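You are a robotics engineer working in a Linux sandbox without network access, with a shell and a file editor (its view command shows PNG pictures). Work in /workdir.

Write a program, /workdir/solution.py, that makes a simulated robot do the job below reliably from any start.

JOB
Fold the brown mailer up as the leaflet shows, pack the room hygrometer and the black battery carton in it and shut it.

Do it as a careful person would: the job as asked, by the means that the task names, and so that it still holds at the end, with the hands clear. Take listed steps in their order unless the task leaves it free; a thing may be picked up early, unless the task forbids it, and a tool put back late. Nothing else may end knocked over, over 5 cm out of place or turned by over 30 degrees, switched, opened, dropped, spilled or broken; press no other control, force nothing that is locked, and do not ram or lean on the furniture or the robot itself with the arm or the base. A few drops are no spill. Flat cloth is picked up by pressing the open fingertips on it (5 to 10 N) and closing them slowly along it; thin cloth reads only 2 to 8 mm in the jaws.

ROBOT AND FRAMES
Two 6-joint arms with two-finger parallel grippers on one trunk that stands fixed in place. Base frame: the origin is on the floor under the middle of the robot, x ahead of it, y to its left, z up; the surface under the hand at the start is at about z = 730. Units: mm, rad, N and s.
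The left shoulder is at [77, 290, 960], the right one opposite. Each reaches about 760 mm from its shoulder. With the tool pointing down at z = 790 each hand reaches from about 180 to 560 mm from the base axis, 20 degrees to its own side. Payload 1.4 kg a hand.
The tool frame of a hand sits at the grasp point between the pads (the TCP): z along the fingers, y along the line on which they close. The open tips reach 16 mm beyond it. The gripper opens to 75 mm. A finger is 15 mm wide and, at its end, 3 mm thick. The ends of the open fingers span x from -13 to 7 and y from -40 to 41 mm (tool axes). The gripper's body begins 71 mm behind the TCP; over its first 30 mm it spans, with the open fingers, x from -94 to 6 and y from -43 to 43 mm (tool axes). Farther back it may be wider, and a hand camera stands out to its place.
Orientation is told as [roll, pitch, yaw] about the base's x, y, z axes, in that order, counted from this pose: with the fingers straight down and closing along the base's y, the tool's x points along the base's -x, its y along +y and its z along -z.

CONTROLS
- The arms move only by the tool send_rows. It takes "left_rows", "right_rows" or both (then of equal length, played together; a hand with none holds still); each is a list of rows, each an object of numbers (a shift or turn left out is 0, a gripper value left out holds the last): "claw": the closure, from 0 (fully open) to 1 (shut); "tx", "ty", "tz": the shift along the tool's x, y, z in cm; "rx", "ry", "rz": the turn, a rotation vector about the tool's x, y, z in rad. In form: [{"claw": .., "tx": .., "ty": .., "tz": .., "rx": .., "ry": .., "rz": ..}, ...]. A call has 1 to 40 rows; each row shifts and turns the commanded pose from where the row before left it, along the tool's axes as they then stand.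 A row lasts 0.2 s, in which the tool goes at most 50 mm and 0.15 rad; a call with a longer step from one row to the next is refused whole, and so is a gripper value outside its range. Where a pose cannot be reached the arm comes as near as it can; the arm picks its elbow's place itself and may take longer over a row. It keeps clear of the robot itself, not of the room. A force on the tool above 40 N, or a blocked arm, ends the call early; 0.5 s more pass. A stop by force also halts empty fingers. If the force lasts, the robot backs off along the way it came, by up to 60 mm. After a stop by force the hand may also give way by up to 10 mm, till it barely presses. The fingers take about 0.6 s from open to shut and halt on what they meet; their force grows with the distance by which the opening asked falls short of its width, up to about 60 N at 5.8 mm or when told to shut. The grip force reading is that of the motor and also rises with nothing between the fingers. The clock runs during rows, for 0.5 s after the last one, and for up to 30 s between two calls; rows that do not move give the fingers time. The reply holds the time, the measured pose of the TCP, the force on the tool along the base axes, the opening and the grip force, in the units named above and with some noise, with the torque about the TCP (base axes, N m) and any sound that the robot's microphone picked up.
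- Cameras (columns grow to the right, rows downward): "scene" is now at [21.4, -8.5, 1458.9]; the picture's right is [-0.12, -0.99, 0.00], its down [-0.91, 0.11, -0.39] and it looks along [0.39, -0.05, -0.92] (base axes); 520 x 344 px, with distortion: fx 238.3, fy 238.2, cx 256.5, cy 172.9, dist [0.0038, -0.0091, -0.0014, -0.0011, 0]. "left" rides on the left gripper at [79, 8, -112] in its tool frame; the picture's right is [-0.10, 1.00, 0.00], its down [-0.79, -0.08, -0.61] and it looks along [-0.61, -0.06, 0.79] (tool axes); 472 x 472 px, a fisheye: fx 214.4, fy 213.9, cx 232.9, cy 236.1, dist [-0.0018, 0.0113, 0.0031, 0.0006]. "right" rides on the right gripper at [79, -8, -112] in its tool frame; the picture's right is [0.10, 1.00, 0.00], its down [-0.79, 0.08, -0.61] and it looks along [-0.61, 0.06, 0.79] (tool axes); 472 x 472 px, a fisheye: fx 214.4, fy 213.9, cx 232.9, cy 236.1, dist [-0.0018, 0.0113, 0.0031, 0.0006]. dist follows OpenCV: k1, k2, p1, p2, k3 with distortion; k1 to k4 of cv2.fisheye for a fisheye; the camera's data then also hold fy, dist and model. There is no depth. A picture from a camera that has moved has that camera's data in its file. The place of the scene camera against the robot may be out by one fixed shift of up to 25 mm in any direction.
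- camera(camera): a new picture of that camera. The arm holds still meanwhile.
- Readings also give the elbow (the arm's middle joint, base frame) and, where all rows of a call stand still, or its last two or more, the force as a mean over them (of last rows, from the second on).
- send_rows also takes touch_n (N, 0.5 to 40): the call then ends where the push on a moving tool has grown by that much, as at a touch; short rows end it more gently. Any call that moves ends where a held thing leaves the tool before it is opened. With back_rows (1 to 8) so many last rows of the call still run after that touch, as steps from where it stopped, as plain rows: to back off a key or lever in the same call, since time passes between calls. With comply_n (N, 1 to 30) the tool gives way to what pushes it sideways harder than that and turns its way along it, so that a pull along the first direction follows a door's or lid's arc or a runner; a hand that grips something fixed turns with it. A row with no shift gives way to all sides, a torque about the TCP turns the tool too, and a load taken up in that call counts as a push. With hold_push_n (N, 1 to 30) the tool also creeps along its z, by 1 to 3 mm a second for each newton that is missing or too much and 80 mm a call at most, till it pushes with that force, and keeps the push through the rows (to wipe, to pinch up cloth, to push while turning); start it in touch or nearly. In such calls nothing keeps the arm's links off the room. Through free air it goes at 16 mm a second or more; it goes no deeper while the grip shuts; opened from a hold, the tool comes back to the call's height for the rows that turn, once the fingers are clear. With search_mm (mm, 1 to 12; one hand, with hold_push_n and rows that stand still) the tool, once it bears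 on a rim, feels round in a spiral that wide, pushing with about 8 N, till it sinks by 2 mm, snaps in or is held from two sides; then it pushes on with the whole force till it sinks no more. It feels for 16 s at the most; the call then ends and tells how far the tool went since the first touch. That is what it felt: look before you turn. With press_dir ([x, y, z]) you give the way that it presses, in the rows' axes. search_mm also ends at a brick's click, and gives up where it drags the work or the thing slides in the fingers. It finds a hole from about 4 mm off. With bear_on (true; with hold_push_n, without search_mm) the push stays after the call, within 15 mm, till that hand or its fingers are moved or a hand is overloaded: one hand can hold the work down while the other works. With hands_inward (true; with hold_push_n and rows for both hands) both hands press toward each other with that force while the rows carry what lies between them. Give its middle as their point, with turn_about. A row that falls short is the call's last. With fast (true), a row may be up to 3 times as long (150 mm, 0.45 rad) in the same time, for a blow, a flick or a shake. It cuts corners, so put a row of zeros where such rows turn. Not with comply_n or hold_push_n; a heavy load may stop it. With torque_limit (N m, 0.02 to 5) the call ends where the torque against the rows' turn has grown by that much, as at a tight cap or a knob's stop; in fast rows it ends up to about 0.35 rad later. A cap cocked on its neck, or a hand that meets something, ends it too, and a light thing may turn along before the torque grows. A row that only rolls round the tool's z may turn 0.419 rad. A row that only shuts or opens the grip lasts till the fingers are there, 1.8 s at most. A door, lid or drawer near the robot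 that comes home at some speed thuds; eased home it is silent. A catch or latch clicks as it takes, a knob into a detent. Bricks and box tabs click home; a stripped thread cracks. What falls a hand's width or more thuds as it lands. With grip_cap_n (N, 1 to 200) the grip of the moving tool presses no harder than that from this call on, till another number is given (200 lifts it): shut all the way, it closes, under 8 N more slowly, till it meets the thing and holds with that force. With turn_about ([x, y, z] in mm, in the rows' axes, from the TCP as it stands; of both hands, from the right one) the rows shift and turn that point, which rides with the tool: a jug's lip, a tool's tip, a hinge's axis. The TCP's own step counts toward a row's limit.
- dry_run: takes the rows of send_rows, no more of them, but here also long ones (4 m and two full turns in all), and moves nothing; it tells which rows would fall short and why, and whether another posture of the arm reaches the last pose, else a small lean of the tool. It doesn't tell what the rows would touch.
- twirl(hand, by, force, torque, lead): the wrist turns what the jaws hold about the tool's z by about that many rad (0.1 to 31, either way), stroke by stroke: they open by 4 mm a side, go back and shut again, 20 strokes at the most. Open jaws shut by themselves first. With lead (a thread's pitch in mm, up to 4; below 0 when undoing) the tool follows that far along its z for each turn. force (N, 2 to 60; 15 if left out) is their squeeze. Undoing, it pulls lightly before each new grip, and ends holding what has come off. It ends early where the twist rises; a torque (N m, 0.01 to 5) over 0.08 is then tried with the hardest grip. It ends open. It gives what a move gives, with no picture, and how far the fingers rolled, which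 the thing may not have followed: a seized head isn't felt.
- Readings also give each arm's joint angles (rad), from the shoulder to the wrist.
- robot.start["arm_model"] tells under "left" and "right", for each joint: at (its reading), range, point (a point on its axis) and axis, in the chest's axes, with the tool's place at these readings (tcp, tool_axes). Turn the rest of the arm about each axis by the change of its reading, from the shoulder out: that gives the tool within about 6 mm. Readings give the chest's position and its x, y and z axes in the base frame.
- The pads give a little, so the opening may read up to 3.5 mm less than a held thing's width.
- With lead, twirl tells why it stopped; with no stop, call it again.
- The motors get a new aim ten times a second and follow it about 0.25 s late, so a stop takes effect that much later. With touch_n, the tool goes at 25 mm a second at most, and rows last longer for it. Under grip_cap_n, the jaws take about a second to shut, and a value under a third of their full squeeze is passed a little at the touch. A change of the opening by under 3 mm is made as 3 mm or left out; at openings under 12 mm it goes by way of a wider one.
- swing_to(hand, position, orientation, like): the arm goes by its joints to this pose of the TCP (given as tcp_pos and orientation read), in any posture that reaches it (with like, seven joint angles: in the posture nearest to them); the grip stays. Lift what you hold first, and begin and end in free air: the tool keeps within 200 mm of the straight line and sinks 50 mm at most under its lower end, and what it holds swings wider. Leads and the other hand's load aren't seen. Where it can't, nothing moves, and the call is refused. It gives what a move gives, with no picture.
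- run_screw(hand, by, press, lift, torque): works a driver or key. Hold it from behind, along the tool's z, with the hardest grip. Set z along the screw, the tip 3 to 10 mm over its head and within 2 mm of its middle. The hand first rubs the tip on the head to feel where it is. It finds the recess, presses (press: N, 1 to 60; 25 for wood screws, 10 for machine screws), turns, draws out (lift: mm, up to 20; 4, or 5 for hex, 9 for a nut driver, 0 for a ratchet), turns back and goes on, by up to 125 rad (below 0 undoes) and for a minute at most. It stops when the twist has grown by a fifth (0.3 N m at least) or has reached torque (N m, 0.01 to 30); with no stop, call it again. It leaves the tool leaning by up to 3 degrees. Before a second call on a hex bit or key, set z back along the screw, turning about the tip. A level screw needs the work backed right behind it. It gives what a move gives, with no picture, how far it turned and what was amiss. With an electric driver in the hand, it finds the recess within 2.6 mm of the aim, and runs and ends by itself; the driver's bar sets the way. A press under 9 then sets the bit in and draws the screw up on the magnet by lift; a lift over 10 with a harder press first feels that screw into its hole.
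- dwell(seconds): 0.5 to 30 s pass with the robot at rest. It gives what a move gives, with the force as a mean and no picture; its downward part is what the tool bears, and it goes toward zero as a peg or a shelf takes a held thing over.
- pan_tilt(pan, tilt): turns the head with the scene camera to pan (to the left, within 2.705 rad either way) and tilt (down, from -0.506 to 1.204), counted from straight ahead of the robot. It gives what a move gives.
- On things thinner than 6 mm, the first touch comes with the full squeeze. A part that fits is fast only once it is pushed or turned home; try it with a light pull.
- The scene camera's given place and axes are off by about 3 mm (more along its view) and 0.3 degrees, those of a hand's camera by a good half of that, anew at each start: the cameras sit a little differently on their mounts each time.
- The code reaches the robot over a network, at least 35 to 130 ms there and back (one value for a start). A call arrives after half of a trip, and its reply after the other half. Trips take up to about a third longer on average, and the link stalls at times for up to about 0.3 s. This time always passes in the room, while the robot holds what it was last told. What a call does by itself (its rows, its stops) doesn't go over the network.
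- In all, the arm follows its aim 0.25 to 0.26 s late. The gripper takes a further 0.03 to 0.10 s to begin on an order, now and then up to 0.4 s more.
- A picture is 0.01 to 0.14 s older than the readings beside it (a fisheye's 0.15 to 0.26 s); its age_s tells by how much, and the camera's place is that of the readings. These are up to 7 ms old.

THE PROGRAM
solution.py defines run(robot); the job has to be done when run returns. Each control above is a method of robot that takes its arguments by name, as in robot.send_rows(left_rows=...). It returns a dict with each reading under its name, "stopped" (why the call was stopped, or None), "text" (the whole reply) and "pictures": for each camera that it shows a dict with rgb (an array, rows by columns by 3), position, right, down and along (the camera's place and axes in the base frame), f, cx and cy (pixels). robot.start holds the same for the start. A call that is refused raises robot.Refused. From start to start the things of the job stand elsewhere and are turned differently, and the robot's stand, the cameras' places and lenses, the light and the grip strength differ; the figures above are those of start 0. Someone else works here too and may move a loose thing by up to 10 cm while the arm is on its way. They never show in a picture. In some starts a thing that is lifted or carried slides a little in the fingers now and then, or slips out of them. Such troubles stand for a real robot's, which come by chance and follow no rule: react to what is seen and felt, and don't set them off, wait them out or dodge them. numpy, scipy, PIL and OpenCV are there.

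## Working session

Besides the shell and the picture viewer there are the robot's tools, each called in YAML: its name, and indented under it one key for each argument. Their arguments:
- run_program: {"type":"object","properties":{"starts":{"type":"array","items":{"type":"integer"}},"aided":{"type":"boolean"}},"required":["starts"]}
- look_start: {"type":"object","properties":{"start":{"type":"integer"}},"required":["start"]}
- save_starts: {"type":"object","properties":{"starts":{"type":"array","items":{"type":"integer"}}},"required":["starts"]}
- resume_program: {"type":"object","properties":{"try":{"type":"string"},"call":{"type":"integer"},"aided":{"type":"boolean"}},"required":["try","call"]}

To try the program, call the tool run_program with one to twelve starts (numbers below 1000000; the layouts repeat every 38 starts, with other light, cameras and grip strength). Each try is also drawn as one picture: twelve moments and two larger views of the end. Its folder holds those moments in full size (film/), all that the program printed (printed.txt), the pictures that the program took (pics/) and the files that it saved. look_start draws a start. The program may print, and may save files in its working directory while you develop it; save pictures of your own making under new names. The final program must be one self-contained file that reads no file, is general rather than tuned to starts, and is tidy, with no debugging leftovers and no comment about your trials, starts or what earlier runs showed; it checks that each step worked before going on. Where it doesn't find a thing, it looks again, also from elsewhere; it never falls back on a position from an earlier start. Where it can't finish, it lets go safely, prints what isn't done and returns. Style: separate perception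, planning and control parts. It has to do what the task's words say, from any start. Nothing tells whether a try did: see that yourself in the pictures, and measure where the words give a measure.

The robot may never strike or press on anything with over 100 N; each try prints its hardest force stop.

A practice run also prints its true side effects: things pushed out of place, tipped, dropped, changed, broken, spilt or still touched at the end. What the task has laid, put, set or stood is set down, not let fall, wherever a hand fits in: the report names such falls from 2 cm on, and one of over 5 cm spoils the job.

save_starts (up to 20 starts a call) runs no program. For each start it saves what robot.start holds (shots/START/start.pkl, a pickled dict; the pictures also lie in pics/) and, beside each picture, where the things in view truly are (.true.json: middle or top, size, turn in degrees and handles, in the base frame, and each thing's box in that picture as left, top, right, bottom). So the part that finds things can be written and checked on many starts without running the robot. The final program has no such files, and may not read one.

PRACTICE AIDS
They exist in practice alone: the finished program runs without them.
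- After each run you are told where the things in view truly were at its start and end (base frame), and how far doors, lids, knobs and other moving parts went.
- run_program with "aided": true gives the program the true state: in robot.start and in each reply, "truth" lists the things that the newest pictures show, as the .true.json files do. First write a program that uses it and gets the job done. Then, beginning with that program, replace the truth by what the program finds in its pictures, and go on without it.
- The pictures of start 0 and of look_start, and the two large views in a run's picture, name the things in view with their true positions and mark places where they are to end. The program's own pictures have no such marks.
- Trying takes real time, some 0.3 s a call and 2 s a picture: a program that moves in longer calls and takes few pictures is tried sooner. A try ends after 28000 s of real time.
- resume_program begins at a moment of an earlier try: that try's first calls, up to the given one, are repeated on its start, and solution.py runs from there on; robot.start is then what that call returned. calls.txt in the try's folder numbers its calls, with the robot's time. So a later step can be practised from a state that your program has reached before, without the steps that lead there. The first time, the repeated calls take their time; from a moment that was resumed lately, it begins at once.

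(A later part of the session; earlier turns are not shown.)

```bash
cd /workdir; cat src/e_control.py
```

```text
from d_plan import *

# ============================================================================================
# Control: keyframes in the box frame, played on soft joints
# ============================================================================================

JOINT_STIFFNESS = vec(78, 75, 75, 15, 13, 10)
PARKED = {hand: vec(270, 480 * side, 970) for hand, side in SIDE.items()}


class Trouble(Exception):
    """A step did not go as planned."""


def joint_play(points):
    """The dead band of each joint; the shoulder's grows with the lever of the arm's weight."""
    return vec(0.003, 0.003 + norm((points[4] - points[1])[:2]) / 22000, 0.012, 0.011, 0.010, 0.010)


class Arm:
    """What one arm has been told. Its command leads the wanted joint angles by the bend that the
    wanted force causes and by the friction's dead band."""

    def __init__(self, hand, reply):
        self.hand, self.gap, self.tip = hand, OPEN, TIP
        self.restart(*read_pose(reply, hand))

    def restart(self, p, axes):
        self.command = p, axes
        self.q = self.wanted = self.loaded = solve_joints(self.hand, p, axes)
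        self.drift, self.bias, self.force = np.zeros(6), np.zeros(6), NO_FORCE

    def lead(self, q, force, tip):
        p, axes, points, joints = chain(self.hand, q)
        loaded = q + self.bias + np.cross(joints, p + axes @ tip - points) @ force / 1000 / JOINT_STIFFNESS
        self.drift = np.clip(self.drift + (loaded - self.loaded) / 0.002, -1, 1)
        self.wanted, self.loaded, self.force, self.tip = q, loaded, force, tip
        return chain(self.hand, loaded + self.drift * joint_play(points))[:2]

    def rows_needed(self, p, axes):
        return max(norm(p - self.command[0]) / 49, norm(rotvec_of(self.command[1].T @ axes)) / 0.147)

    def rows_to(self, p, axes, gap, count):
        start, start_axes = self.command
        spin, rows = rotvec_of(start_axes.T @ axes) / count, []
        for k in range(count):
            shift = (start_axes @ turn(spin * k)).T @ (p - start) / count / 10
            rows.append(dict(zip(("tx", "ty", "tz", "rx", "ry", "rz", "claw"), map(float, [*shift, *spin, np.clip(1 - gap / OPEN, 0, 1)]))))
        self.command, self.gap = (p, axes), gap
        return rows


class Rig:
    """The robot, with what is believed about it and about the box."""

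    def __init__(self, robot):
        self.robot, self.reply, self.belief = robot, robot.start, Belief()
        self.arms = {hand: Arm(hand, robot.start) for hand in SIDE}
        self.clicks, self.strength, self.overview, self.first_place = 0, 0.0, None, None

    def in_box(self, hand, q, tip):
        p, axes = self.belief.true_pose(hand, q)
        return self.belief.axes.T @ (p + axes @ tip - self.belief.origin), self.belief.axes.T @ axes

    def where(self, hand, tip=None):
        arm = self.arms[hand]
        return self.in_box(hand, arm.q, arm.tip if tip is None else tip)

    def aim(self, hand, tip=None):
        arm = self.arms[hand]
        return self.in_box(hand, arm.wanted, arm.tip if tip is None else tip)

    def gap(self, hand):
        return self.reply[hand + "_finger_gap"]

    def squeeze(self, hand):
        return self.reply[hand + "_finger_force"]

    def force(self, hand):
        """The force that the hand has been told to push with."""
        return self.belief.axes.T @ self.arms[hand].force

    def torque(self, hand):
        return self.belief.axes.T @ self.reply[hand + "_wrist_torque"]

    def joints(self, hand, p, axes, tip=TIP):
        axes = self.belief.axes @ axes
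        return self.belief.joints_for(hand, self.belief.origin + self.belief.axes @ p - axes @ tip, axes,
                                      self.arms[hand].wanted)

    def joints_near(self, hand, p, axes, tip, q):
        """Joint angles within the limits that bring the tip to p, with the tool a little tilted."""
        def miss(q):
            there, turned_axes = self.in_box(hand, q, tip)
            return np.r_[there - p, 30 * rotvec_of(axes.T @ turned_axes)]

        low, high = JOINT_LOW + 0.03, JOINT_HIGH - 0.03
        best = least_squares(miss, np.clip(q, low, high), bounds=(low, high), max_nfev=25)
        if norm(best.fun[:3]) > 4 or norm(best.fun[3:]) > 30 * rad(20):
            raise Trouble(f"the {hand} hand cannot reach far enough")
        return best.x

    def reaches(self, hand, key, margin=0.04):
        tip = self.arms[hand].tip if key.tip is None else key.tip
        return bool(joint_margin(self.joints(hand, key.p, key.axes, tip)) > margin)

    def plan(self, hand, keys):
        """One state of the arm for each row: joints, force, tip and gap."""
        arm, states = self.arms[hand], []
        q, force, tip, gap = arm.wanted, arm.force, arm.tip, arm.gap

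        def reach(p, axes):
            joints = self.joints(hand, p, axes, tip)
            return joints if joint_margin(joints) > 0.03 else self.joints_near(hand, p, axes, tip, q if joints is None else joints)

        for key in keys:
            tip = tip if key.tip is None else vec(*key.tip)
            p, axes = self.in_box(hand, q, tip)
            shift = np.zeros(3) if key.p is None else vec(*key.p) - p
            spin = np.zeros(3) if key.axes is None else rotvec_of(axes.T @ key.axes)
            push = np.zeros(3) if key.force is None else self.belief.axes @ vec(*key.force) - force
            widen = 0 if key.gap is None else key.gap - gap
            stride = reach(p + shift, axes @ turn(spin)) - q
            count = key.rows or int(np.ceil(max(0.1, norm(shift) / (35 if key.swing else key.pace), norm(spin) / 0.12,
                                                norm(push) / 5, np.abs(stride).max() / 0.12)))
            for t in np.arange(1, count + 1) / count:
                joints = q + stride * t if key.swing else reach(p + shift * t, axes @ turn(spin * t))
                states.append((joints, force + push * t, tip, gap + widen * t))
            q, force, gap = q + stride, force + push, gap + widen
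        return states

    def play(self, keys, rest=1, carrying=False, **options):
        """Plays keyframes for one or both hands, then rests for some rows. Card that slides in the
        jaws ends a call early; unless something is being carried, the rest is then played on."""
        plans = {hand: self.plan(hand, keys[hand]) for hand in keys}
        for hand in keys:
            if any(key.swing for key in keys[hand]):
                self.arms[hand].bias, self.belief.residue[hand] = np.zeros(6), np.zeros(6)
        k, length = 0, max(map(len, plans.values())) + rest
        while k < length:
            rows, played = {hand: [] for hand in plans}, []
            while k < length and len(played) < 32:
                states = {hand: plan[min(k, len(plan) - 1)] for hand, plan in plans.items()}
                goals = {hand: self.arms[hand].lead(*states[hand][:3]) for hand in plans}
                count = int(np.ceil(max(0.1, *(self.arms[hand].rows_needed(*goals[hand]) for hand in plans))))
                for hand in plans:
                    rows[hand] += self.arms[hand].rows_to(*goals[hand], states[hand][3], count)
                k += 1
                played += [k] * count
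            stop = self.send(rows, options)
            if not stop:
                continue
            for hand, arm in self.arms.items():
                if hand in keys or self.reply["stopped"]:
                    arm.command = read_pose(self.reply, hand)
            if carrying or "left the tool" not in stop:
                for hand in keys:
                    self.arms[hand].restart(*read_pose(self.reply, hand))
                raise Trouble(stop)
            k, options = min(played[int(re.search(r"\d+", stop).group()) - 1], length - 1), {}
            plans = {hand: plans.get(hand) or self.plan(hand, [Key()]) for hand in SIDE}

    def send(self, rows, options):
        """Returns why the rows were cut short, if they were."""
        self.read(self.robot.send_rows(**{hand + "_rows": rows[hand] for hand in rows}, **options))
        return self.reply["stopped"] or ("a pose was out of reach" if "out of reach" in self.reply["text"] else None)

    def read(self, reply):
        self.reply = reply
        self.clicks += len(re.findall(r"heard:.*click", reply["text"]))
        self.strength = max(self.strength, *map(self.squeeze, SIDE))
        for hand, arm in self.arms.items():
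            q = solve_joints(hand, *read_pose(reply, hand))
            arm.q = arm.wanted if q is None else q

    def move(self, hand, *keys, **options):
        self.play({hand: keys}, **options)

    def trim(self, hand, *keys, **options):
        """Moves on from rest in free air, making up for what the arm now lags."""
        arm = self.arms[hand]
        arm.bias = arm.bias + 0.7 * np.clip(arm.wanted - arm.q, -0.02, 0.02)
        self.move(hand, *(keys or [Key()]), **options)

    def follow(self, hand, key, **options):
        """Like trim, under load: it also makes up for what the load bends the arm."""
        arm = self.arms[hand]
        arm.bias = np.clip(arm.bias + 0.8 * (arm.wanted - arm.q), -0.16, 0.16)
        self.move(hand, key, **options)

    def park(self, *hands):
        """Swings hands out to the sides, where they hide nothing and are in nobody's way."""
        box, keys = self.belief.axes, {}
        for hand in hands:
            p, axes = self.aim(hand, TIP)
            aside = Key(at(hand, 250, min(p[1], -10), max(p[2], 110)), axes, tip=TIP)
            keys[hand] = [hover(box.T @ (PARKED[hand] - self.belief.origin), box.T @ TOOL_DOWN)]
            if self.belief.folds["B"] > 30 and abs(p[0]) < 250 and self.reaches(hand, aside):
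                keys[hand].insert(0, aside)
        self.play(keys)

    def picture(self, name):
        return self.robot.camera(camera=name)["pictures"][name]

    def view(self, name, picture):
        if name not in SIDE:
            return View(picture)
        tcp, axes = read_pose(self.reply, name)
        mount = self.belief.mount
        if mount[name] is None and self.gap(name) > OPEN - 0.6:
            mount[name] = mount_offset(picture, tcp, axes)
        return View(picture, tcp, 0.0 if mount[name] is None else axes @ mount[name])

    def look(self, name, guesses=({},), picture=None, places=None):
        """Updates the belief from a picture, trying each guess at the folds and at the box's place."""
        view = self.view(name, picture or self.picture(name))
        q = self.arms[name].q if name in SIDE else None
        noise = 0.3 if q is None else 1 + norm(self.arms[name].force) / 10
        return self.belief.update(name, view, q, noise, guesses, places or [self.belief.place])

    def see(self, hand, guesses=({},)):
        """Looks with a hand's camera; where the box is not as believed, searches ever farther."""
        picture = self.picture(hand)
        if self.look(hand, guesses, picture):
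            return
        self.belief.disturb(12, 4)
        if not self.look(hand, guesses, picture):
            self.search(guesses)
            self.look(hand, guesses, picture)

    def search(self, guesses=({},)):
        """Finds the box again with the scene camera."""
        picture, here = self.picture("scene"), self.belief.place
        self.belief.disturb(20, 7)
        around = [here + vec(x, y, yaw) for x in range(-100, 101, 50) for y in range(-100, 101, 50) for yaw in (-15, 0, 15)]
        if not (self.look("scene", guesses, picture) or self.look("scene", guesses[:1], picture, around)):
            raise Trouble("the mailer was not found")

    def approach(self, hand, key, *before, guesses=({},)):
        """Swings to a pose in free air and looks from there; follows the box if it has been moved."""
        for _ in range(3):
            self.move(hand, *before, key)
            self.see(hand, guesses)
            if norm(self.where(hand)[0] - key.p) < 20:
                return
            before = ()

    def top_view(self, name, picture, corner, cell, shape):
        if name in SIDE:
            view, error = self.view(name, picture), self.belief.arm_error(name, self.arms[name].q)
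        else:
            view, error = View(picture), self.belief.mean[self.belief.ERROR[name]]
        return TopView(view.placed(vec(0, 0, 0, *error)), view.rgb, corner, cell, shape)

    def table(self):
        top = self.top_view("scene", self.overview, *WHOLE_TABLE)
        return Table(top, placed(BLANK, self.first_place))
```

```bash
cd /workdir; cat src/f_steps.py
```

```text
from e_control import *

# ============================================================================================
# Control: the single moves of the job
# ============================================================================================


def grip(rig, hand, thinnest=0.6, thickest=4.5):
    """Shuts the jaws with their full force and checks that they hold card."""
    for attempt in range(4):
        if rig.gap(hand) < thickest and rig.squeeze(hand) > 0.8 * rig.strength:
            break
        if attempt % 2:
            rig.move(hand, Key(gap=thickest + 5, rows=2))
        elif rig.gap(hand) < thickest:
            rig.move(hand, Key(gap=0), grip_cap_n=25)
        rig.move(hand, Key(gap=0), rest=3, grip_cap_n=200)
    if not thinnest < rig.gap(hand) < thickest:
        raise Trouble(f"the {hand} hand missed its grip")


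def let_go(rig, hand, by=70, gap=40):
    p, axes = rig.aim(hand)
    rig.move(hand, Key(force=NO_FORCE), Key(gap=gap, rows=3), Key(p - axes[:, 2] * by), Key(gap=OPEN, rows=2),
             grip_cap_n=200)


def measure(rig, hand, name, *angles):
    """The angle of a fold, which should lie near one of these."""
    rig.belief.expect(7, **{name: angles[0]})
    rig.see(hand, [{name: angle} for angle in angles])
    return rig.belief.folds[name]


def motion_to(belief, place):
    """The shift in the box frame and the degrees of turn that take the box to a place."""
    return belief.axes.T @ vec(*(place - belief.place)[:2], 0), wrapped(place[2] - belief.place[2])


def drag(rig, place):
    """Slides the flat blank to a place under the shut fingertips of both hands."""
    belief = rig.belief
    shift, spin = motion_to(belief, place)
    square = belief.axes.T @ about(UP, -90)
    middle = square @ Y * np.clip(370 - (belief.place[0] + place[0]) / 2, -30, 40)
    spots = {hand: middle + about(UP, -spin / 2) @ square @ at(hand, 112, 0, CARD) for hand in SIDE}
    if belief.folds["F"] > 4:
        spots = {hand: np.maximum(spot, vec(-np.inf, -35, 0)) for hand, spot in spots.items()}
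    for _ in range(3):
        rig.play({hand: [hover(spots[hand] + 70 * UP, square @ sided(hand, 60, 14, 8))] for hand in SIDE})
        before = belief.place
        for hand in SIDE:
            rig.see(hand)
        if norm(belief.place - before) < 25:
            break
    shift, spin = motion_to(belief, place)
    rig.play({hand: [Key(spots[hand] + 8 * UP, gap=0), Key(spots[hand], rows=2), Key(force=-5 * UP)] for hand in SIDE})
    shares = np.linspace(0, 1, int(max(2, norm(shift) / 15, abs(spin) / 5)) + 1)
    paths = {hand: [about(UP, spin * t) @ rig.where(hand)[0] + shift * t for t in shares] for hand in SIDE}
    rig.play({hand: [Key(b, force=3.6 * unit(b - a) - 5 * UP, rows=1) for a, b in zip(path, path[1:])]
              for hand, path in paths.items()}, rest=2)
    for _ in range(3):
        lags = {hand: (paths[hand][-1] - rig.where(hand)[0]) * vec(1, 1, 0) for hand in SIDE}
        if max(map(norm, lags.values())) > 4:
            rig.play({hand: [Key(rig.aim(hand)[0] + lag, pace=8)] for hand, lag in lags.items()}, rest=2)
    ends = {hand: rig.where(hand)[0] * vec(1, 1, 0) for hand in SIDE}
    rig.play({hand: [Key(end + CARD * UP, force=-3 * UP, rows=2), Key(end + 70 * UP, force=NO_FORCE), Key(gap=OPEN, rows=2)]
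              for hand, end in ends.items()})
    belief.move_to(place, 10, 5)
    for hand in SIDE:
        rig.see(hand)


def carry(rig, hands, place):
    """Slides the box that these hands hold to a place."""
    (shift, spin), keys = motion_to(rig.belief, place), {}
    shares = np.linspace(0, 1, int(max(norm(shift) / 10, abs(spin) / 3)) + 2)[1:]
    for hand in hands:
        p, axes = rig.aim(hand)
        way = [Key(about(UP, spin * t) @ p + shift * t, about(UP, spin * t) @ axes, rows=1) for t in shares]
        keys[hand] = [Key(force=NO_FORCE, rows=2), *way, Key(force=rig.force(hand), rows=2)]
    rig.play(keys, rest=2)
    rig.belief.move_to(place, 6, 3)
    rig.see(hands[0])


def pinch_front(rig, hand):
    """One fingertip pins the blank at the front crease; the other takes the front wall's free edge
    and levers it up. The first time this only sets the crease; then the wall is gripped and raised."""
    u, angle, lean = -70 * SIDE[hand], rig.belief.folds["F"], -4
    edge, axes = front_point(u, WALL, angle) * vec(1, 1, 0), pinch_axes(hand, lean)
    gap = WALL * np.cos(rad(angle)) + 5

    def inner(gap):
        return finger(axes, gap, Y, 6)

    rig.approach(hand, hover(edge - 14 * Y + 30 * UP, axes, finger(axes, OPEN, -Y, 6)))
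    rig.trim(hand, Key(edge - 8 * Y + 12 * UP, gap=gap, tip=finger(axes, gap, -Y, 6)))
    rig.move(hand, Key(edge - 8 * Y, rows=2), Key(force=-6 * UP, rows=2), Key(edge + 9 * Y, force=5 * Y - 6 * UP, rows=4),
             Key(force=5 * Y - 22 * UP), Key(force=-22 * UP, rows=1))
    while lean < 3 and rig.torque(hand)[0] < -0.1:
        lean += 0.6
        rig.move(hand, Key(axes=pinch_axes(hand, lean)))
    rig.move(hand, Key(gap=0, rows=1), grip_cap_n=7)
    tip, leaning = inner(rig.gap(hand)), pinch_axes(hand, lean + 42)
    pivot = rig.aim(hand, tip)[0]
    rig.move(hand, Key(pivot, pinch_axes(hand, lean + 3), tip=tip, rows=2), rest=0)
    rig.move(hand, Key(pivot, pinch_axes(hand, lean + 10), rows=3), rest=0, grip_cap_n=17)
    rig.move(hand, Key(pivot, leaning, -18 * UP), rest=0)
    if angle < 9:
        rig.move(hand, Key(pivot, force=-12 * UP, gap=OPEN, tip=inner(OPEN), rows=2), Key(pivot + 20 * UP, force=NO_FORCE),
                 Key(pivot + 45 * UP, pinch_axes(hand, 5)), grip_cap_n=200)
        rig.belief.disturb(12, 2)
        return measure(rig, hand, "F", 12, 0, 24)
    depth = WALL * np.sin(rad(angle)) - 1

    def closing(gap):
        p = front_point(pivot[0], WALL - np.hypot(gap, depth), lean + 45 + deg(np.arctan2(depth, gap)), CARD / 2)
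        return Key(p, leaning, -7 * UP, gap, inner(gap), rows=2)

    rig.move(hand, Key(force=-10 * UP, gap=54, tip=inner(54), rows=2))
    rig.move(hand, *map(closing, (42, 30, 20, 12, 6, 0)), rest=3, grip_cap_n=200)
    rig.move(hand, Key(front_point(u, WALL - depth, 105), pinch_axes(hand, 15)),
             Key(front_point(u, WALL - depth, 85), pinch_axes(hand, 0), -2 * UP), Key(gap=50, rows=2),
             Key(front_point(u, 85, 90), force=NO_FORCE), Key(gap=OPEN, rows=1))
    rig.belief.disturb(12, 3)
    return measure(rig, hand, "F", 65, 45, 25, 10)


def hold_front(rig, hand, height=28):
    v = front_point(0, WALL / 2, rig.belief.folds["F"])[1]
    above = front_grip(hand, v, 95)
    rig.approach(hand, hover(above.p, above.axes))
    rig.trim(hand, Key(front_grip(hand, v, height).p, gap=60))
    rig.move(hand, Key(front_grip(hand, z=height).p, gap=0, rows=5), rest=3, grip_cap_n=200)
    grip(rig, hand)
    rig.move(hand, Key(force=-8 * UP))
    rig.belief.expect(4, F=89)
    rig.belief.disturb(3, 1)


def leave_front(rig, hand):
    p = rig.aim(hand)[0]
    rig.move(hand, Key(force=NO_FORCE), Key(p - 8 * Y, gap=50, rows=3), Key(p - 10 * Y + 70 * UP), Key(gap=OPEN, rows=1))
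    rig.belief.disturb(4, 1)
    measure(rig, hand, "F", 88, 75, 62)


def flatten_front(rig, hand):
    """Bends the front wall far inward, then presses it flat with one fingertip. It springs back to upright."""
    hold_front(rig, hand, 39)
    angles = [angle for angle in range(94, 141, 4) if rig.reaches(hand, front_press_key(hand, angle, angle - 90, CARD))]
    rig.move(hand, *(turned(*rig.aim(hand), -HALF_WIDTH * Y, about(-X, angle - 90)) for angle in angles), rest=2)
    bent = max(angles, default=90)
    rig.move(hand, *(front_press_key(hand, bent + t * (172 - bent), (bent - 90) * (1 - t) ** 2 - 4 * t, 8 + 40 * t**0.7, min(11, 7 + 16 * t))
                     for t in (0, 0.15, 0.3, 0.5, 0.75, 1)), Key(force=-16 * UP), rest=3)
    rig.move(hand, *(front_press_key(hand, angle, 0, 50, force) for angle, force in ((165, 5), (140, 2), (110, 0), (70, 0))),
             Key(front_grip(hand, z=100).p, gap=OPEN, tip=TIP))
    rig.belief.disturb(12, 4)
    return measure(rig, hand, "F", 89, 75, 60)


def tilted(rig, hand, angle, force):
    """The held box tilted about its bottom edge on this hand's side."""
    return turned(*rig.aim(hand), at(hand, HALF_LENGTH, 0, 0), about(-SIDE[hand] * Y, angle), -force * UP)


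def reach_under(rig, hand, u, v, axes):
    """The other hand tilts the box while this hand's shut fingers slip under a flap, up to (u, v)."""
    holder = OTHER[hand]
    rig.approach(hand, hover(at(hand, u + 45, v, 55), axes))
    rig.trim(hand, Key(at(hand, u + 50, v, 45), gap=0, rows=3))
    level = Key(*rig.aim(holder), rig.force(holder))
    rig.move(hand, Key(at(hand, u + 55, v, 22)), rest=0)
    rig.move(holder, tilted(rig, holder, 9, 3), rest=2)
    rig.move(hand, Key(at(hand, u + 30, v, 13)), Key(at(hand, u, v, 11)), rest=2)
    rig.move(holder, level)


def fold_front_ear(rig, hand):
    name, folds = hand[0] + "fe", rig.belief.folds
    first = min(folds[name], 90) - 20
    above = front_ear_key(hand, folds, first, height=110)
    rig.approach(hand, hover(above.p, above.axes))
    folds = rig.belief.folds
    rig.move(hand, Key(front_ear_key(hand, folds, first).p, gap=0))
    rig.move(hand, *(front_ear_key(hand, folds, angle, 1) for angle in np.linspace(first + 20, 168, 9)), rest=2)
    rig.move(hand, *(front_ear_key(hand, folds, angle) for angle in (142, 116, 90, 64)))
    rig.move(hand, Key(rig.aim(hand)[0] + at(hand, 15, 0, 80)), Key(gap=OPEN, rows=2))
    return measure(rig, hand, name, 90, 60, 30, 0)


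def fold_back_ear(rig, hand):
    """Folds the ear while the back wall still lies flat."""
    name, folds = hand[0] + "be", rig.belief.folds
    start = back_ear_key(hand, folds, max(25, folds[name] - 20))
    if folds[name] < 30:
        reach_under(rig, hand, 143, HALF_WIDTH + 25, start.axes)
    else:
        rig.approach(hand, hover(start.p + at(hand, 45, 0, 40), start.axes))
        rig.trim(hand, Key(start.p + at(hand, 30, 0, 0), gap=0))
    rig.move(hand, start, *(back_ear_key(hand, folds, angle, 1.5) for angle in np.linspace(max(25, folds[name]), 168, 8)),
             back_ear_key(hand, folds, 168, 3), rest=2)
    rig.move(hand, *(back_ear_key(hand, folds, angle) for angle in (140, 115, 90, 65)), Key(at(hand, 135, 90, 100)),
             Key(gap=OPEN, rows=2))
    return measure(rig, hand, name, 88, 60, 30, 0)


def hold_back_ear(rig, hand):
    def above(lean):
        key = back_ear_grip(hand, rig.belief.folds, lean)
        return hover(key.p + 42 * UP, key.axes, key.tip)

    leans = max(-12, rig.belief.folds["B"] - 55) + np.arange(0, 30, 2)
    lean = next((lean for lean in leans if rig.reaches(hand, above(lean), 0.1)), leans[-1])
    rig.approach(hand, above(lean))
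    folds, name = rig.belief.folds, hand[0] + "be"
    rig.trim(hand, Key(back_ear_grip(hand, folds, lean).p, gap=50),
             Key(back_ear_grip(hand, {**folds, name: 90}, lean).p, gap=10, rows=4))
    grip(rig, hand)
    rig.move(hand, Key(force=-8 * UP))
    rig.belief.expect(4, **{name: 91})


def turn_back(rig, hand):
    """Raises the back wall by its held ear, as far toward upright as the arm can go."""
    (p, axes), angle = rig.aim(hand), rig.belief.folds["B"]
    keys = []
    for goal in np.linspace(angle, UPRIGHT, int(abs(UPRIGHT - angle) / 5) + 2)[1:]:
        key = turned(p, axes, HALF_WIDTH * Y, about(X, goal - rig.belief.folds["B"]))
        if goal > angle + 50 or ease(rig.belief, rig.belief.place, hand, Key(key.p, key.axes, tip=rig.arms[hand].tip)) < 10:
            break
        keys.append((goal, key))
    if not keys:
        raise Trouble("the back wall is out of reach")
    rig.move(hand, *(key for _, key in keys), rest=2)
    rig.belief.expect(4, B=keys[-1][0])
    rig.belief.disturb(5, 2)


def stand_back(rig, hand):
    """Sets the held back wall upright, watched by the other hand's camera."""
    for _ in range(3):
        rig.see(OTHER[hand])
        by = UPRIGHT - rig.belief.folds["B"]
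        if abs(by) < 1:
            return
        rig.move(hand, turned(*rig.aim(hand), HALF_WIDTH * Y, about(X, by)), rest=2)
        rig.belief.expect(2, B=UPRIGHT)


def clamp_ears(rig, hand):
    """Takes both ears of one side in one grip, so that the other hand can let the back wall go."""
    p, axes = at(hand, 105, 5, 17), sided(hand, 0, 0, 22)
    rig.approach(hand, hover(p - 95 * axes[:, 2], axes))
    rig.trim(hand, Key(p, gap=40), Key(gap=0, rows=5), rest=4, grip_cap_n=200)
    grip(rig, hand, thickest=7)
    rig.move(hand, Key(force=-8 * UP))
    let_go(rig, OTHER[hand])
    if measure(rig, OTHER[hand], "B", UPRIGHT, 70, 40) < 83:
        raise Trouble("the back wall slipped")


def roll_wall(rig, hand):
    """Rolls a side wall over the ears while the other hand holds the box down."""
    holder = OTHER[hand]
    reach_under(rig, hand, 215, -8, roll_key(hand, 0).axes)
    level = Key(*rig.aim(holder), rig.force(holder))
    rig.move(holder, tilted(rig, holder, -3, 10))
    for angles in ((20, 40, 60), (80, 100, 120), (140, 155, 170), (185, 200), (215, 230), (245, 260)):
        rig.move(hand, *(roll_key(hand, angle) for angle in angles))
        rig.belief.expect(5, **rolled_folds(hand, angles[-1]))
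    rig.move(holder, level)


def seat_wall(rig, hand):
    """Squeezes the rolled wall flat and presses it down until its tabs click into the bottom."""
    clicks = rig.clicks
    rig.move(hand, Key(at(hand, 100, -8, 18), wall_grip(hand).axes, NO_FORCE, 28, TIP, rows=2))
    for _ in range(3):
        for _ in range(4):
            rig.move(hand, Key(force=NO_FORCE), Key(gap=22, rows=2), wall_grip(hand, z=18), Key(gap=0, rows=2), rest=4, grip_cap_n=200)
            if rig.gap(hand) < 10.5:
                break
        rig.move(hand, Key(rig.where(hand)[0]), rest=3, grip_cap_n=7)
        if rig.squeeze(hand) > 20:
            rig.move(hand, Key(gap=14, rows=2), Key(gap=0), rest=5, grip_cap_n=9)
        for force in (8, 14, 19):
            if rig.clicks == clicks:
                rig.move(hand, Key(force=-force * UP), rest=3)
        if rig.clicks > clicks:
            rig.belief.expect(3, **{hand[0] + "o": 90, hand[0] + "t": 82, hand[0] + "i": 98})
            return
    raise Trouble(f"the {hand} wall did not click in")


def hold_wall(rig, hand):
    key = wall_grip(hand)
    rig.approach(hand, hover(key.p - 95 * key.axes[:, 2], key.axes))
    rig.trim(hand, Key(key.p, gap=36), Key(gap=0, rows=3), rest=3, grip_cap_n=200)
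    grip(rig, hand, 5, 12)
    rig.move(hand, Key(force=-8 * UP))


def leave_wall(rig, hand):
    rig.move(hand, Key(force=NO_FORCE), Key(gap=40, rows=4), wall_grip(hand, z=110), Key(gap=OPEN), rest=2, grip_cap_n=200)
    rig.belief.disturb(3, 1)
    rig.see(hand)


def spot_item(rig, name, item, near=None, floor=0.0):
    """Looks for an item with a camera, on the whole table or near a spot (x, y, yaw)."""
    height, picture = floor + item.size[2], rig.picture(name)
    if near is None:
        corner, cell, shape = (*WHOLE_TABLE[0][:2], height), *WHOLE_TABLE[1:]
    else:
        corner, cell, shape = (*(near[:2] - 150), height), 2, (150, 150)
    top = rig.top_view(name, picture, corner, cell, shape)
    spot = item.find(top, range(-180, 180, 10))
    return spot if spot is None else item.find(top, spot[2] + np.arange(-8, 9, 2))


def in_box_frame(belief, spot):
    return vec(*(belief.axes.T @ (vec(*spot[:2], TABLE_Z) - belief.origin))[:2], spot[2] - belief.place[2])


def pick(rig, item, spot):
    """Picks an item up from a spot on the table. Returns the hand and its outward lean."""
    target = in_box_frame(rig.belief, spot)
    hand = "left" if target[0] < 0 else "right"
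    spin, out, width = grasp_choice(rig.belief, hand, item, target)

    def above(height):
        return hover(vec(*target[:2], height), grasp_axes(hand, target[2] + spin, out))

    for height in (90, 40, 40, 40):
        rig.move(hand, above(height))
        rig.trim(hand)
        seen = spot_item(rig, hand, item, spot)
        if seen is None or norm((seen - spot)[:2]) > 30 or abs(wrapped(seen[2] - spot[2])) > 30:
            raise Trouble(f"the {item.name} is not where it was")
        spot, target = seen, in_box_frame(rig.belief, seen)
        if height < 50 and norm((rig.where(hand)[0] - target)[:2]) < 7:
            break
    rig.move(hand, above(30), Key(above(2).p, pace=10), Key(force=-4 * UP), rest=2)
    floor = vec(*target[:2], rig.where(hand)[0][2])
    if floor[2] > 12:
        raise Trouble(f"a finger came down on the {item.name}")
    rig.move(hand, Key(floor + 2 * UP, force=NO_FORCE))
    rig.move(hand, Key(gap=0), rest=6, grip_cap_n=12)
    rig.move(hand, Key(floor + 35 * UP, pace=10), carrying=True)
    if abs(rig.gap(hand) - width) > 6:
        raise Trouble(f"the {item.name} was missed")
    return hand, out


def put_in(rig, hand, out):
    """Carries the held item low over the table, lifts it over the side wall and sets it down."""
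    above, p = set_down_key(hand, out, 84), rig.aim(hand)[0]
    p = p + rig.belief.axes.T @ X * max(0, 320 - (rig.belief.origin + rig.belief.axes @ p)[0])
    rig.move(hand, Key(p), Key(p, above.axes, swing=True), Key(at(hand, 200, above.p[1], 35)),
             Key(at(hand, 175, above.p[1], 84)), carrying=True)
    rig.look(hand)
    rig.trim(hand, above, set_down_key(hand, out, 20), Key(set_down_key(hand, out, 4).p, pace=8), Key(force=-4 * UP),
             rest=2, carrying=True)
    rig.move(hand, Key(rig.where(hand)[0], force=NO_FORCE), Key(gap=rig.gap(hand) + 12, rows=3), rest=2)
    rig.move(hand, set_down_key(hand, out, 90), Key(gap=OPEN), grip_cap_n=200)


def hold_lid(rig, hand):
    key = lid_grip(hand, rig.belief.folds)
    rig.approach(hand, hover(key.p - 105 * key.axes[:, 2], key.axes))
    rig.trim(hand, lid_grip(hand, rig.belief.folds), Key(gap=0, rows=4), rest=2, grip_cap_n=200)
    grip(rig, hand)
    rig.move(hand, Key(force=-10 * UP))


def fold_wing(rig, hand):
    """Folds a wing right onto the lid, which the other hand holds; it springs back to square."""
    name = hand[0] + "w"
    first = min(rig.belief.folds[name], 90) - 25
    start = wing_key(hand, rig.belief.folds, first)
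    rig.approach(hand, hover(start.p - 70 * start.axes[:, 2], start.axes))
    folds = rig.belief.folds
    rig.trim(hand, Key(gap=0, rows=3), wing_key(hand, folds, first))
    rig.move(hand, *(wing_key(hand, folds, angle, 5) for angle in np.linspace(first + 25, 170, 10)),
             wing_key(hand, folds, 170, 7), rest=2)
    rig.move(hand, *(wing_key(hand, folds, angle) for angle in (140, 115, 90, 65)), Key(at(hand, 150, 10, 210)),
             Key(gap=OPEN, rows=2))
    rig.belief.disturb(3, 2)
    rig.belief.expect(3, L=folds["L"] + 2)
    return measure(rig, hand, name, 92, 0)


def hold_wing(rig, hand):
    key = wing_grip(hand, rig.belief.folds)
    rig.approach(hand, hover(key.p - 55 * key.axes[:, 2] + 15 * UP, key.axes))
    rig.trim(hand, Key(wing_grip(hand, rig.belief.folds).p, gap=40), Key(gap=0, rows=4), rest=2, grip_cap_n=200)
    grip(rig, hand)
    rig.move(hand, Key(force=-8 * UP))


def lid_angle(belief):
    return belief.folds["L"] + belief.folds["B"] - 90


def crease_tuck(rig, hand):
    """Takes the tuck flap by its faces and bends it forward, while the other hand holds the box."""
    def key(tuck, gap=0.0):
        return crease_key(hand, lid_angle(rig.belief), tuck, gap)

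    first = rig.belief.folds["T"]
    start = key(first, OPEN)
    rig.approach(hand, hover(start.p - 45 * start.axes[:, 2], start.axes, start.tip))
    rig.trim(hand, key(first, 40), key(first, 20), key(first, 10), key(first), rest=3, grip_cap_n=200)
    grip(rig, hand)
    keys = [crease_key(hand, -2, tuck) for tuck in range(int(first) + 6, 96, 6)]
    keys = [key for key in keys if rig.reaches(hand, key)]
    rig.move(hand, *keys, rest=3)
    rig.move(hand, *keys[:5:-1])
    let_go(rig, hand)
    rig.belief.expect(3, L=1)
    rig.belief.expect(8, T=42)


def wedge_tuck(rig, hand):
    """Presses the tuck flap under with one fingertip till the other finger backs the lid."""
    def landing(height):
        key = wedge_key(hand, lid_angle(rig.belief), rig.belief.folds["T"], 0, OPEN)
        return hover(key.p + height * UP, key.axes, key.tip)

    rig.approach(hand, landing(30), Key(rig.aim(hand)[0] + 45 * UP))
    lid, first = lid_angle(rig.belief), rig.belief.folds["T"]
    rig.trim(hand, Key(landing(0).p, pace=10))
    for share in (0.1, 0.2, 0.35, 0.5, 0.65, 0.8, 0.9, 1):
        tuck = first + share * (120 - first)
        rig.follow(hand, wedge_key(hand, lid + 5 * min(1, 4 * share), tuck, -12 * share,
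                                   np.interp(tuck, (70, 120), (30, 0)), np.interp(share, (0, 0.3), (0, 3))))
    rig.follow(hand, wedge_key(hand, lid + 5, 120, -12, 0, 3), rest=3)
    rig.belief.expect(5, L=lid + 5, T=117)


def close_lid(rig, hand):
    """Swings the wedged lid down till the tuck flap is behind the front wall, then presses it home."""
    rig.arms[hand].bias *= 0.4
    rig.move(hand, *(wedge_key(hand, lid, 120, lid - 26, 0, 2) for lid in (13, 20, 27, 34, 41, 48, 55, 62, 68, 74)), rest=2)
    axes, gap = rig.aim(hand)[1], rig.gap(hand)
    p = rig.aim(hand, finger(axes, gap, UP))[0]
    rig.move(hand, *(Key(p, about(X, lean) @ sided(hand, 90, 25), -3 * UP, gap + wider, finger(axes, gap + wider, UP), rows=2)
                     for lean, wider in ((42, 0), (35, 0), (28, 3), (21, 7), (14, 14), (8, 24))))
    rig.move(hand, Key(p * vec(1, 1, 0) - 4 * Y + 68 * UP, force=-5 * UP, pace=5), rest=2)
    rig.move(hand, Key(force=-12 * UP), rest=3)
    rig.move(hand, Key(force=NO_FORCE), Key(vec(p[0], p[1], 150), gap=OPEN), rest=3)
    rig.belief.disturb(10, 3)
    rig.belief.expect(5, T=90)
    return measure(rig, hand, "L", 90, 75, 55, 35)
```

```bash
cd /workdir; cat src/d_plan.py
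```

```text
from c_find import *

# ============================================================================================
# Planning: hand poses in the box frame, and where on the table the box should lie
# ============================================================================================

OPEN = 75.0
UPRIGHT = 88.5
TIP = vec(1, 0, 16)
NO_FORCE = np.zeros(3)
TRUNK_X, TRUNK_Z = 144.0, (781.0, 859.0)
HAND_BALLS = np.array([(21, 10, 22, 9), (-97, 14, -23, 11), (-102, -47, -80, 12), (-101, 37, -85, 8),
                       (-55, -57, -89, 8), (-4, -57, -74, 11), (13, 50, -52, 7), (109, 37, -104, 2),
                       (107, 3, -132, 15), (-58, -50, -170, 12), (-60, 63, -163, 18), (-120, 28, -192, 18),
                       (-44, 0, -166, 30), (-44, 0, -201, 36)], float)


class Key:
    """A keyframe: the tool's point `tip` at p with these axes, pushing with `force`, the jaws at `gap`.
    What is left out stays. The way there is straight, or by the joints with swing."""

    def __init__(self, p=None, axes=None, force=None, gap=None, tip=None, rows=None, pace=20, swing=False):
        self.p, self.axes, self.force, self.gap, self.tip = p, axes, force, gap, tip
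        self.rows, self.pace, self.swing = rows, pace, swing


def hover(p, axes, tip=TIP):
    """A pose in free air with the jaws open."""
    return Key(p, axes, NO_FORCE, OPEN, tip, swing=True)


def at(hand, u, v, z):
    """A point on this hand's side of the box."""
    return vec(-SIDE[hand] * u, v, z)


def sided(hand, yaw, out=0.0, lean_v=0.0):
    """Like tool, mirrored for the left hand; out leans the hand away from the middle of the box."""
    return tool(-SIDE[hand] * yaw, SIDE[hand] * out, lean_v)


def finger(axes, gap, toward, x=5):
    """The end of the finger that lies toward a direction, as a point of the tool."""
    return vec(x, np.sign(axes[:, 1] @ toward) * gap / 2, 16)


def turned(p, axes, pivot, rotation, force=None):
    return Key(pivot + rotation @ (p - pivot), rotation @ axes, force)


def push_on(name, folds, angle, u, v):
    """The point behind a panel at this fold angle where a fingertip pushes it, and the push's way."""
    folds = {**folds, name: angle}
    return on_panel(name, folds, u, v, -4.5), panel_frames(folds)[0][INDEX[name]][:, 2]


def front_point(u, height, angle, off=0.0):
    return on_panel("F", {"F": angle}, u, -HALF_WIDTH - height, off)


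def pinch_axes(hand, lean):
    """The jaws across the front wall's free edge, leaning toward the lid."""
    return about(-X, lean) @ sided(hand, 90, 15)


def front_grip(hand, v=-HALF_WIDTH, z=28):
    return Key(at(hand, 72, v, z), sided(hand, 90, 28), tip=TIP)


def front_press_key(hand, angle, lean, gap, force=0.0):
    """The outer fingertip on the front wall, which is folded by this angle."""
    axes = about(-X, lean) @ front_grip(hand).axes
    return Key(front_point(-72 * SIDE[hand], 38, angle, -CARD / 2), axes, -force * UP, gap, finger(axes, gap, -Y, 1), rows=3)


def front_ear_key(hand, folds, angle, force=0.0, height=22):
    p, way = push_on(hand[0] + "fe", folds, angle, *at(hand, EAR_U + 45, -HALF_WIDTH - height, 0)[:2])
    return Key(p, sided(hand, np.interp(angle, (0, 180), (-55, 90)), 22), force * way, tip=TIP)


def back_ear_key(hand, folds, angle, force=0.0):
    p, way = push_on(hand[0] + "be", folds, angle, *at(hand, EAR_U + 40, HALF_WIDTH + 25, 0)[:2])
    return Key(p, sided(hand, 0, np.interp(angle, (90, 170), (48, 25))), force * way, tip=TIP)


def back_ear_grip(hand, folds, lean):
    p = on_panel(hand[0] + "be", folds, *at(hand, EAR_U + 42, HALF_WIDTH + 24, 0)[:2])
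    return Key(p, sided(hand, 0, -3, lean), tip=vec(-2, 0, 6))


def wall_grip(hand, v=-8.0, z=14.0):
    return Key(at(hand, 104.5, v, z), sided(hand, 0, 0, 21), tip=TIP)


def rolled_folds(hand, angle):
    """The three creases of a side wall when its inner wall has turned by this angle."""
    outer, top = np.interp(angle, (0, 50, 104), (0, 36, 90)), np.interp(angle, (0, 50, 104, 195, 270), (0, 7, 7, 95, 90))
    return {hand[0] + "o": outer, hand[0] + "t": top, hand[0] + "i": angle - outer - top}


def roll_key(hand, angle):
    """The inner finger rolls the side wall over the ears; in the end the outer finger backs it."""
    folds, name = rolled_folds(hand, angle), hand[0] + "i"
    p, way = on_panel(name, folds, *at(hand, 226, -8, 0)[:2], -1.4), panel_frames(folds)[0][INDEX[name]][:, 2]
    gap, out = np.interp(angle, (50, 110), (0, 64)), 45
    if angle >= 170:
        span = at(hand, 110, -8, 18) - p
        gap, out = min(OPEN, norm(span)), deg(np.arctan2(-span[2], abs(span[0]))) * np.interp(angle, (235, 265), (1, 0))
    force = np.interp(angle, (0, 100, 125, 180, 240), (1, 2, 4, 5, 0))
    return Key(p, sided(hand, 0, out, 21), force * way, gap, vec(0, -SIDE[hand] * gap / 2, 16), rows=3)


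def set_down_key(hand, out, z):
    return Key(at(hand, 40, -7, z), sided(hand, 90, out, 6), tip=TIP)


def lid_grip(hand, folds):
    return Key(on_panel("L", folds, *at(hand, 72, 241, 0)[:2]), sided(hand, 90, 45), tip=TIP)


def wing_key(hand, folds, angle, force=0.0):
    p, way = push_on(hand[0] + "w", folds, angle, *at(hand, WING_U + 42, 214, 0)[:2])
    axes = sided(hand, np.interp(angle, (0, 60, 170), (70, 60, 0)), np.interp(angle, (0, 90, 170), (45, 40, 15)),
                 np.interp(angle, (60, 160), (0, 48)))
    return Key(p, axes, force * way, tip=TIP)


def wing_grip(hand, folds):
    p = on_panel(hand[0] + "w", folds, *at(hand, WING_U + 24, 178, 0)[:2])
    return Key(p, sided(hand, 0, 0, 64), tip=TIP)


def tuck_point(lid, tuck, u, out, off=-CARD / 2):
    """A point on the tuck flap, so far out from its crease; the lid's angle counts from upright."""
    return on_panel("T", {"B": 90, "L": lid, "T": tuck}, u, HALF_WIDTH + WALL + LID + out, off)


def crease_key(hand, lid, tuck, gap=0.0):
    """The tuck flap in the jaws, turned about its crease."""
    p = tuck_point(lid, tuck, -60 * SIDE[hand], 30, 0)
    return Key(p, about(X, lid + tuck) @ sided(hand, 90, 48), gap=gap, tip=vec(5, 0, 16))


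def wedge_key(hand, lid, tuck, lean, slack=0.0, force=0.0):
    """One fingertip on the tuck flap; the other is `slack` behind the lid."""
    upright, p = sided(hand, 90, np.interp(lid, (20, 70), (45, 25))), tuck_point(lid, tuck, 0, 40)
    across, behind = about(X, lean) @ Y, about(X, lid) @ Y
    gap = min(OPEN, (tuck_point(lid, 0, 0, 0) - p) @ behind / (across @ behind) + slack)
    return Key(p, about(X, lean) @ upright, -force * UP, gap, finger(upright, gap, -Y), rows=2)


def outline_points(names, step=15):
    """Points along the outlines of these panels as they lie flat."""
    outlines = [np.array(PANELS[name][1], float) for name in names]
    return np.concatenate([np.linspace(a, b, int(norm(b - a) / step) + 2)
                           for outline in outlines for a, b in zip(outline, np.roll(outline, 1, 0))])


def placed(points, place):
    return points @ flat_turn(place[2]).T + place[:2]


BLANK = outline_points(NAMES)
SIDE_WALLS = outline_points(["base", "lo", "li", "ro", "ri"])
BOX_AND_WINGS = np.r_[outline_points(["base"]), [(-152, HALF_WIDTH), (152, HALF_WIDTH)]]


def hand_balls(hand, tcp, axes):
    return tcp + HAND_BALLS[:, :3] @ (axes * vec(1, SIDE[hand], 1)).T, HAND_BALLS[:, 3]


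def ease(belief, place, hand, key):
    """How far a pose is from the arm's limits and from the trunk, in mm, with the box at this place."""
    box = about(UP, place[2])
    axes = box @ key.axes
    tcp = vec(*place[:2], TABLE_Z) + box @ key.p - axes @ key.tip
    q = solve_joints(hand, tcp, axes)
    q = None if q is None else belief.joints_for(hand, tcp, axes, q)
    if q is None:
        return -100.0
    centres, radii = hand_balls(hand, *chain(hand, q)[:2])
    ahead, past = centres[:, 0] - TRUNK_X, np.maximum(centres[:, 2] - TRUNK_Z[1], TRUNK_Z[0] - centres[:, 2])
    trunk = np.hypot(np.maximum(ahead, 0), np.maximum(past, 0)) + np.minimum(np.maximum(ahead, past), 0) - radii
    return min(200 * joint_margin(q), trunk.min())


class Needs:
    """What a step asks of the box's place: poses within easy reach, room around the footprint,
    and the table under the points that are pressed on."""

    def __init__(self, poses, footprint, pressed, room=20.0, skew=45):
        self.poses, self.footprint, self.pressed, self.room = poses, footprint, np.array(pressed, float), room
        self.yaws = range(-90 - skew, -89 + skew, 5)

    def table_cost(self, table, place, least_room=-np.inf):
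        room = max(table.room(placed(self.footprint, place)).min(), least_room)
        overhang = table.edge + 12 - placed(self.pressed, place)[:, 0].min()
        return 12 * max(0, 1 - room / self.room) + 1.5 * max(0, 4 - room) + 2 * max(0, overhang)

    def reach_cost(self, belief, place):
        least = min(ease(belief, place, hand, key) for hand, key in self.poses)
        return 0.6 * max(0, 30 - least) + 3 * max(0, 10 - least)

    def cost_here(self, table, belief):
        """The flat blank fits where it lies already, however tightly."""
        least_room = 12 if self.footprint is BLANK else -np.inf
        return self.table_cost(table, belief.place, least_room) + self.reach_cost(belief, belief.place)

    def best_place(self, table, belief):
        """The cost and the place (x, y, yaw) of the best choice; near and square places are preferred."""
        here, choices = belief.place, []
        for place in (vec(x, y, yaw) for x in range(280, 450, 10) for y in range(-140, 141, 20) for yaw in self.yaws):
            effort = 0.02 * norm(place[:2] - here[:2]) + 0.04 * abs(wrapped(place[2] - here[2])) + 0.1 * abs(place[2] + 90)
            choices.append((effort + self.table_cost(table, place), place))
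        best = np.inf, here
        for cost, place in sorted(choices, key=lambda choice: choice[0]):
            if cost >= best[0]:
                break
            best = min(best, (cost + self.reach_cost(belief, place), place), key=lambda choice: choice[0])
        return best


def stroke_toward(table, here, goal):
    """How far one drag takes the blank: it turns by 40 degrees at most, along the clearest way."""
    spin = wrapped(goal[2] - here[2])
    share = min(1, 40 / max(abs(spin), 1))
    end = here + share * vec(*(goal - here)[:2], spin)

    def cost(shift):
        rooms = [table.room(placed(BLANK, here + t * (end + shift - here))).min() for t in (0.25, 0.5, 0.75, 1)]
        return 0.05 * norm(shift) + sum(max(0, 15 - room) for room in rooms)

    shifts = [vec(x, y, 0) for x in range(-60, 61, 20) for y in range(-80, 81, 20)]
    return end if share == 1 else end + min(shifts, key=cost)


BASE_CORNERS = [(u, v) for u in (-HALF_LENGTH, HALF_LENGTH) for v in (-HALF_WIDTH, HALF_WIDTH)]
EARS_IN = dict(lfe=90, rfe=90, lbe=90, rbe=90)


def pinch_needs(hand):
    start, end = pinch_axes(hand, -4), pinch_axes(hand, 40)
    poses = [Key(at(hand, 70, -144, 10), start, tip=finger(start, OPEN, -Y)),
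             Key(front_point(70 * -SIDE[hand], 51, 133), end, tip=TIP), front_grip(hand, -76, 60)]
    return Needs([(hand, key) for key in poses], BLANK, [at(hand, 70, -144, 0)[:2]])


def ear_needs(hand):
    poses = [(OTHER[hand], front_grip(OTHER[hand], -76, 60)), (hand, front_ear_key(hand, {"F": 90}, -20)),
             (hand, back_ear_key(hand, {}, 25)), (hand, back_ear_key(hand, {}, 168))]
    return Needs(poses + [(OTHER[hand], front_press_key(OTHER[hand], 134, 44, 3))], BLANK, BASE_CORNERS)


def raise_needs():
    poses = []
    for hand in SIDE:
        grip = back_ear_grip(hand, EARS_IN, 4)
        raised = turned(grip.p, grip.axes, HALF_WIDTH * Y, about(X, 42))
        poses += [(hand, grip), (hand, Key(raised.p, raised.axes, tip=grip.tip))]
    return Needs(poses, BLANK, BASE_CORNERS)


def roll_needs():
    poses = [(hand, key) for hand in SIDE for key in (wall_grip(hand), *(roll_key(hand, a) for a in (20, 120, 200)))]
    return Needs(poses, np.r_[SIDE_WALLS, [(-90, 220), (90, 220)]], BASE_CORNERS, skew=10)


def shut_needs():
    folds = {"B": 90}
    poses = [(hand, key) for hand in SIDE for key in (
        wall_grip(hand), set_down_key(hand, 10, 100), lid_grip(hand, folds), wing_key(hand, folds, 170))]
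    poses += [("left", wing_grip("left", {"B": 90, "lw": 90})), ("right", crease_key("right", 2, 76)),
              ("right", wedge_key("right", 75, 120, 49))]
    return Needs(poses, BOX_AND_WINGS, BASE_CORNERS, room=80.0, skew=10)


def grasp_axes(hand, yaw, out):
    return about(UP, yaw + 90 * SIDE[hand]) @ sided(hand, 90, out)


def grasp_choice(belief, hand, item, spot):
    """For an item at spot (u, v, yaw): the tool's turn against it, its outward lean and the width gripped."""
    choices = []
    for spin in (0, 90, 180, 270):
        width = item.size[spin % 180 // 90]
        for out in (10, 0, 20, 30) if width < OPEN - 12 else ():
            axes = grasp_axes(hand, spot[2] + spin, out)
            keys = [Key(vec(*spot[:2], z), axes, tip=TIP) for z in (0, 70)]
            least = min(ease(belief, belief.place, hand, key) for key in keys)
            centres, radii = hand_balls(hand, keys[0].p - axes @ TIP, axes)
            room = (norm(centres[:, None, :2] - BOX_AND_WINGS[-2:], axis=2) - radii[:, None]).min()
            choices.append((min(least, 40) + min(room, 25) - 0.4 * abs(out - 10) - 0.8 * width, spin, out, width))
    return max(choices)[1:]


def lies_inside(item, spot):
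    """Whether an item at spot (u, v, yaw) lies in the box, clear of where the wings and the tuck flap go."""
    corners = placed(np.array([(a, b) for a in (-0.5, 0.5) for b in (-0.5, 0.5)]) * item.size[:2], spot)
    return bool((np.abs(corners - vec(0, 6)) < vec(92, 64)).all())
```

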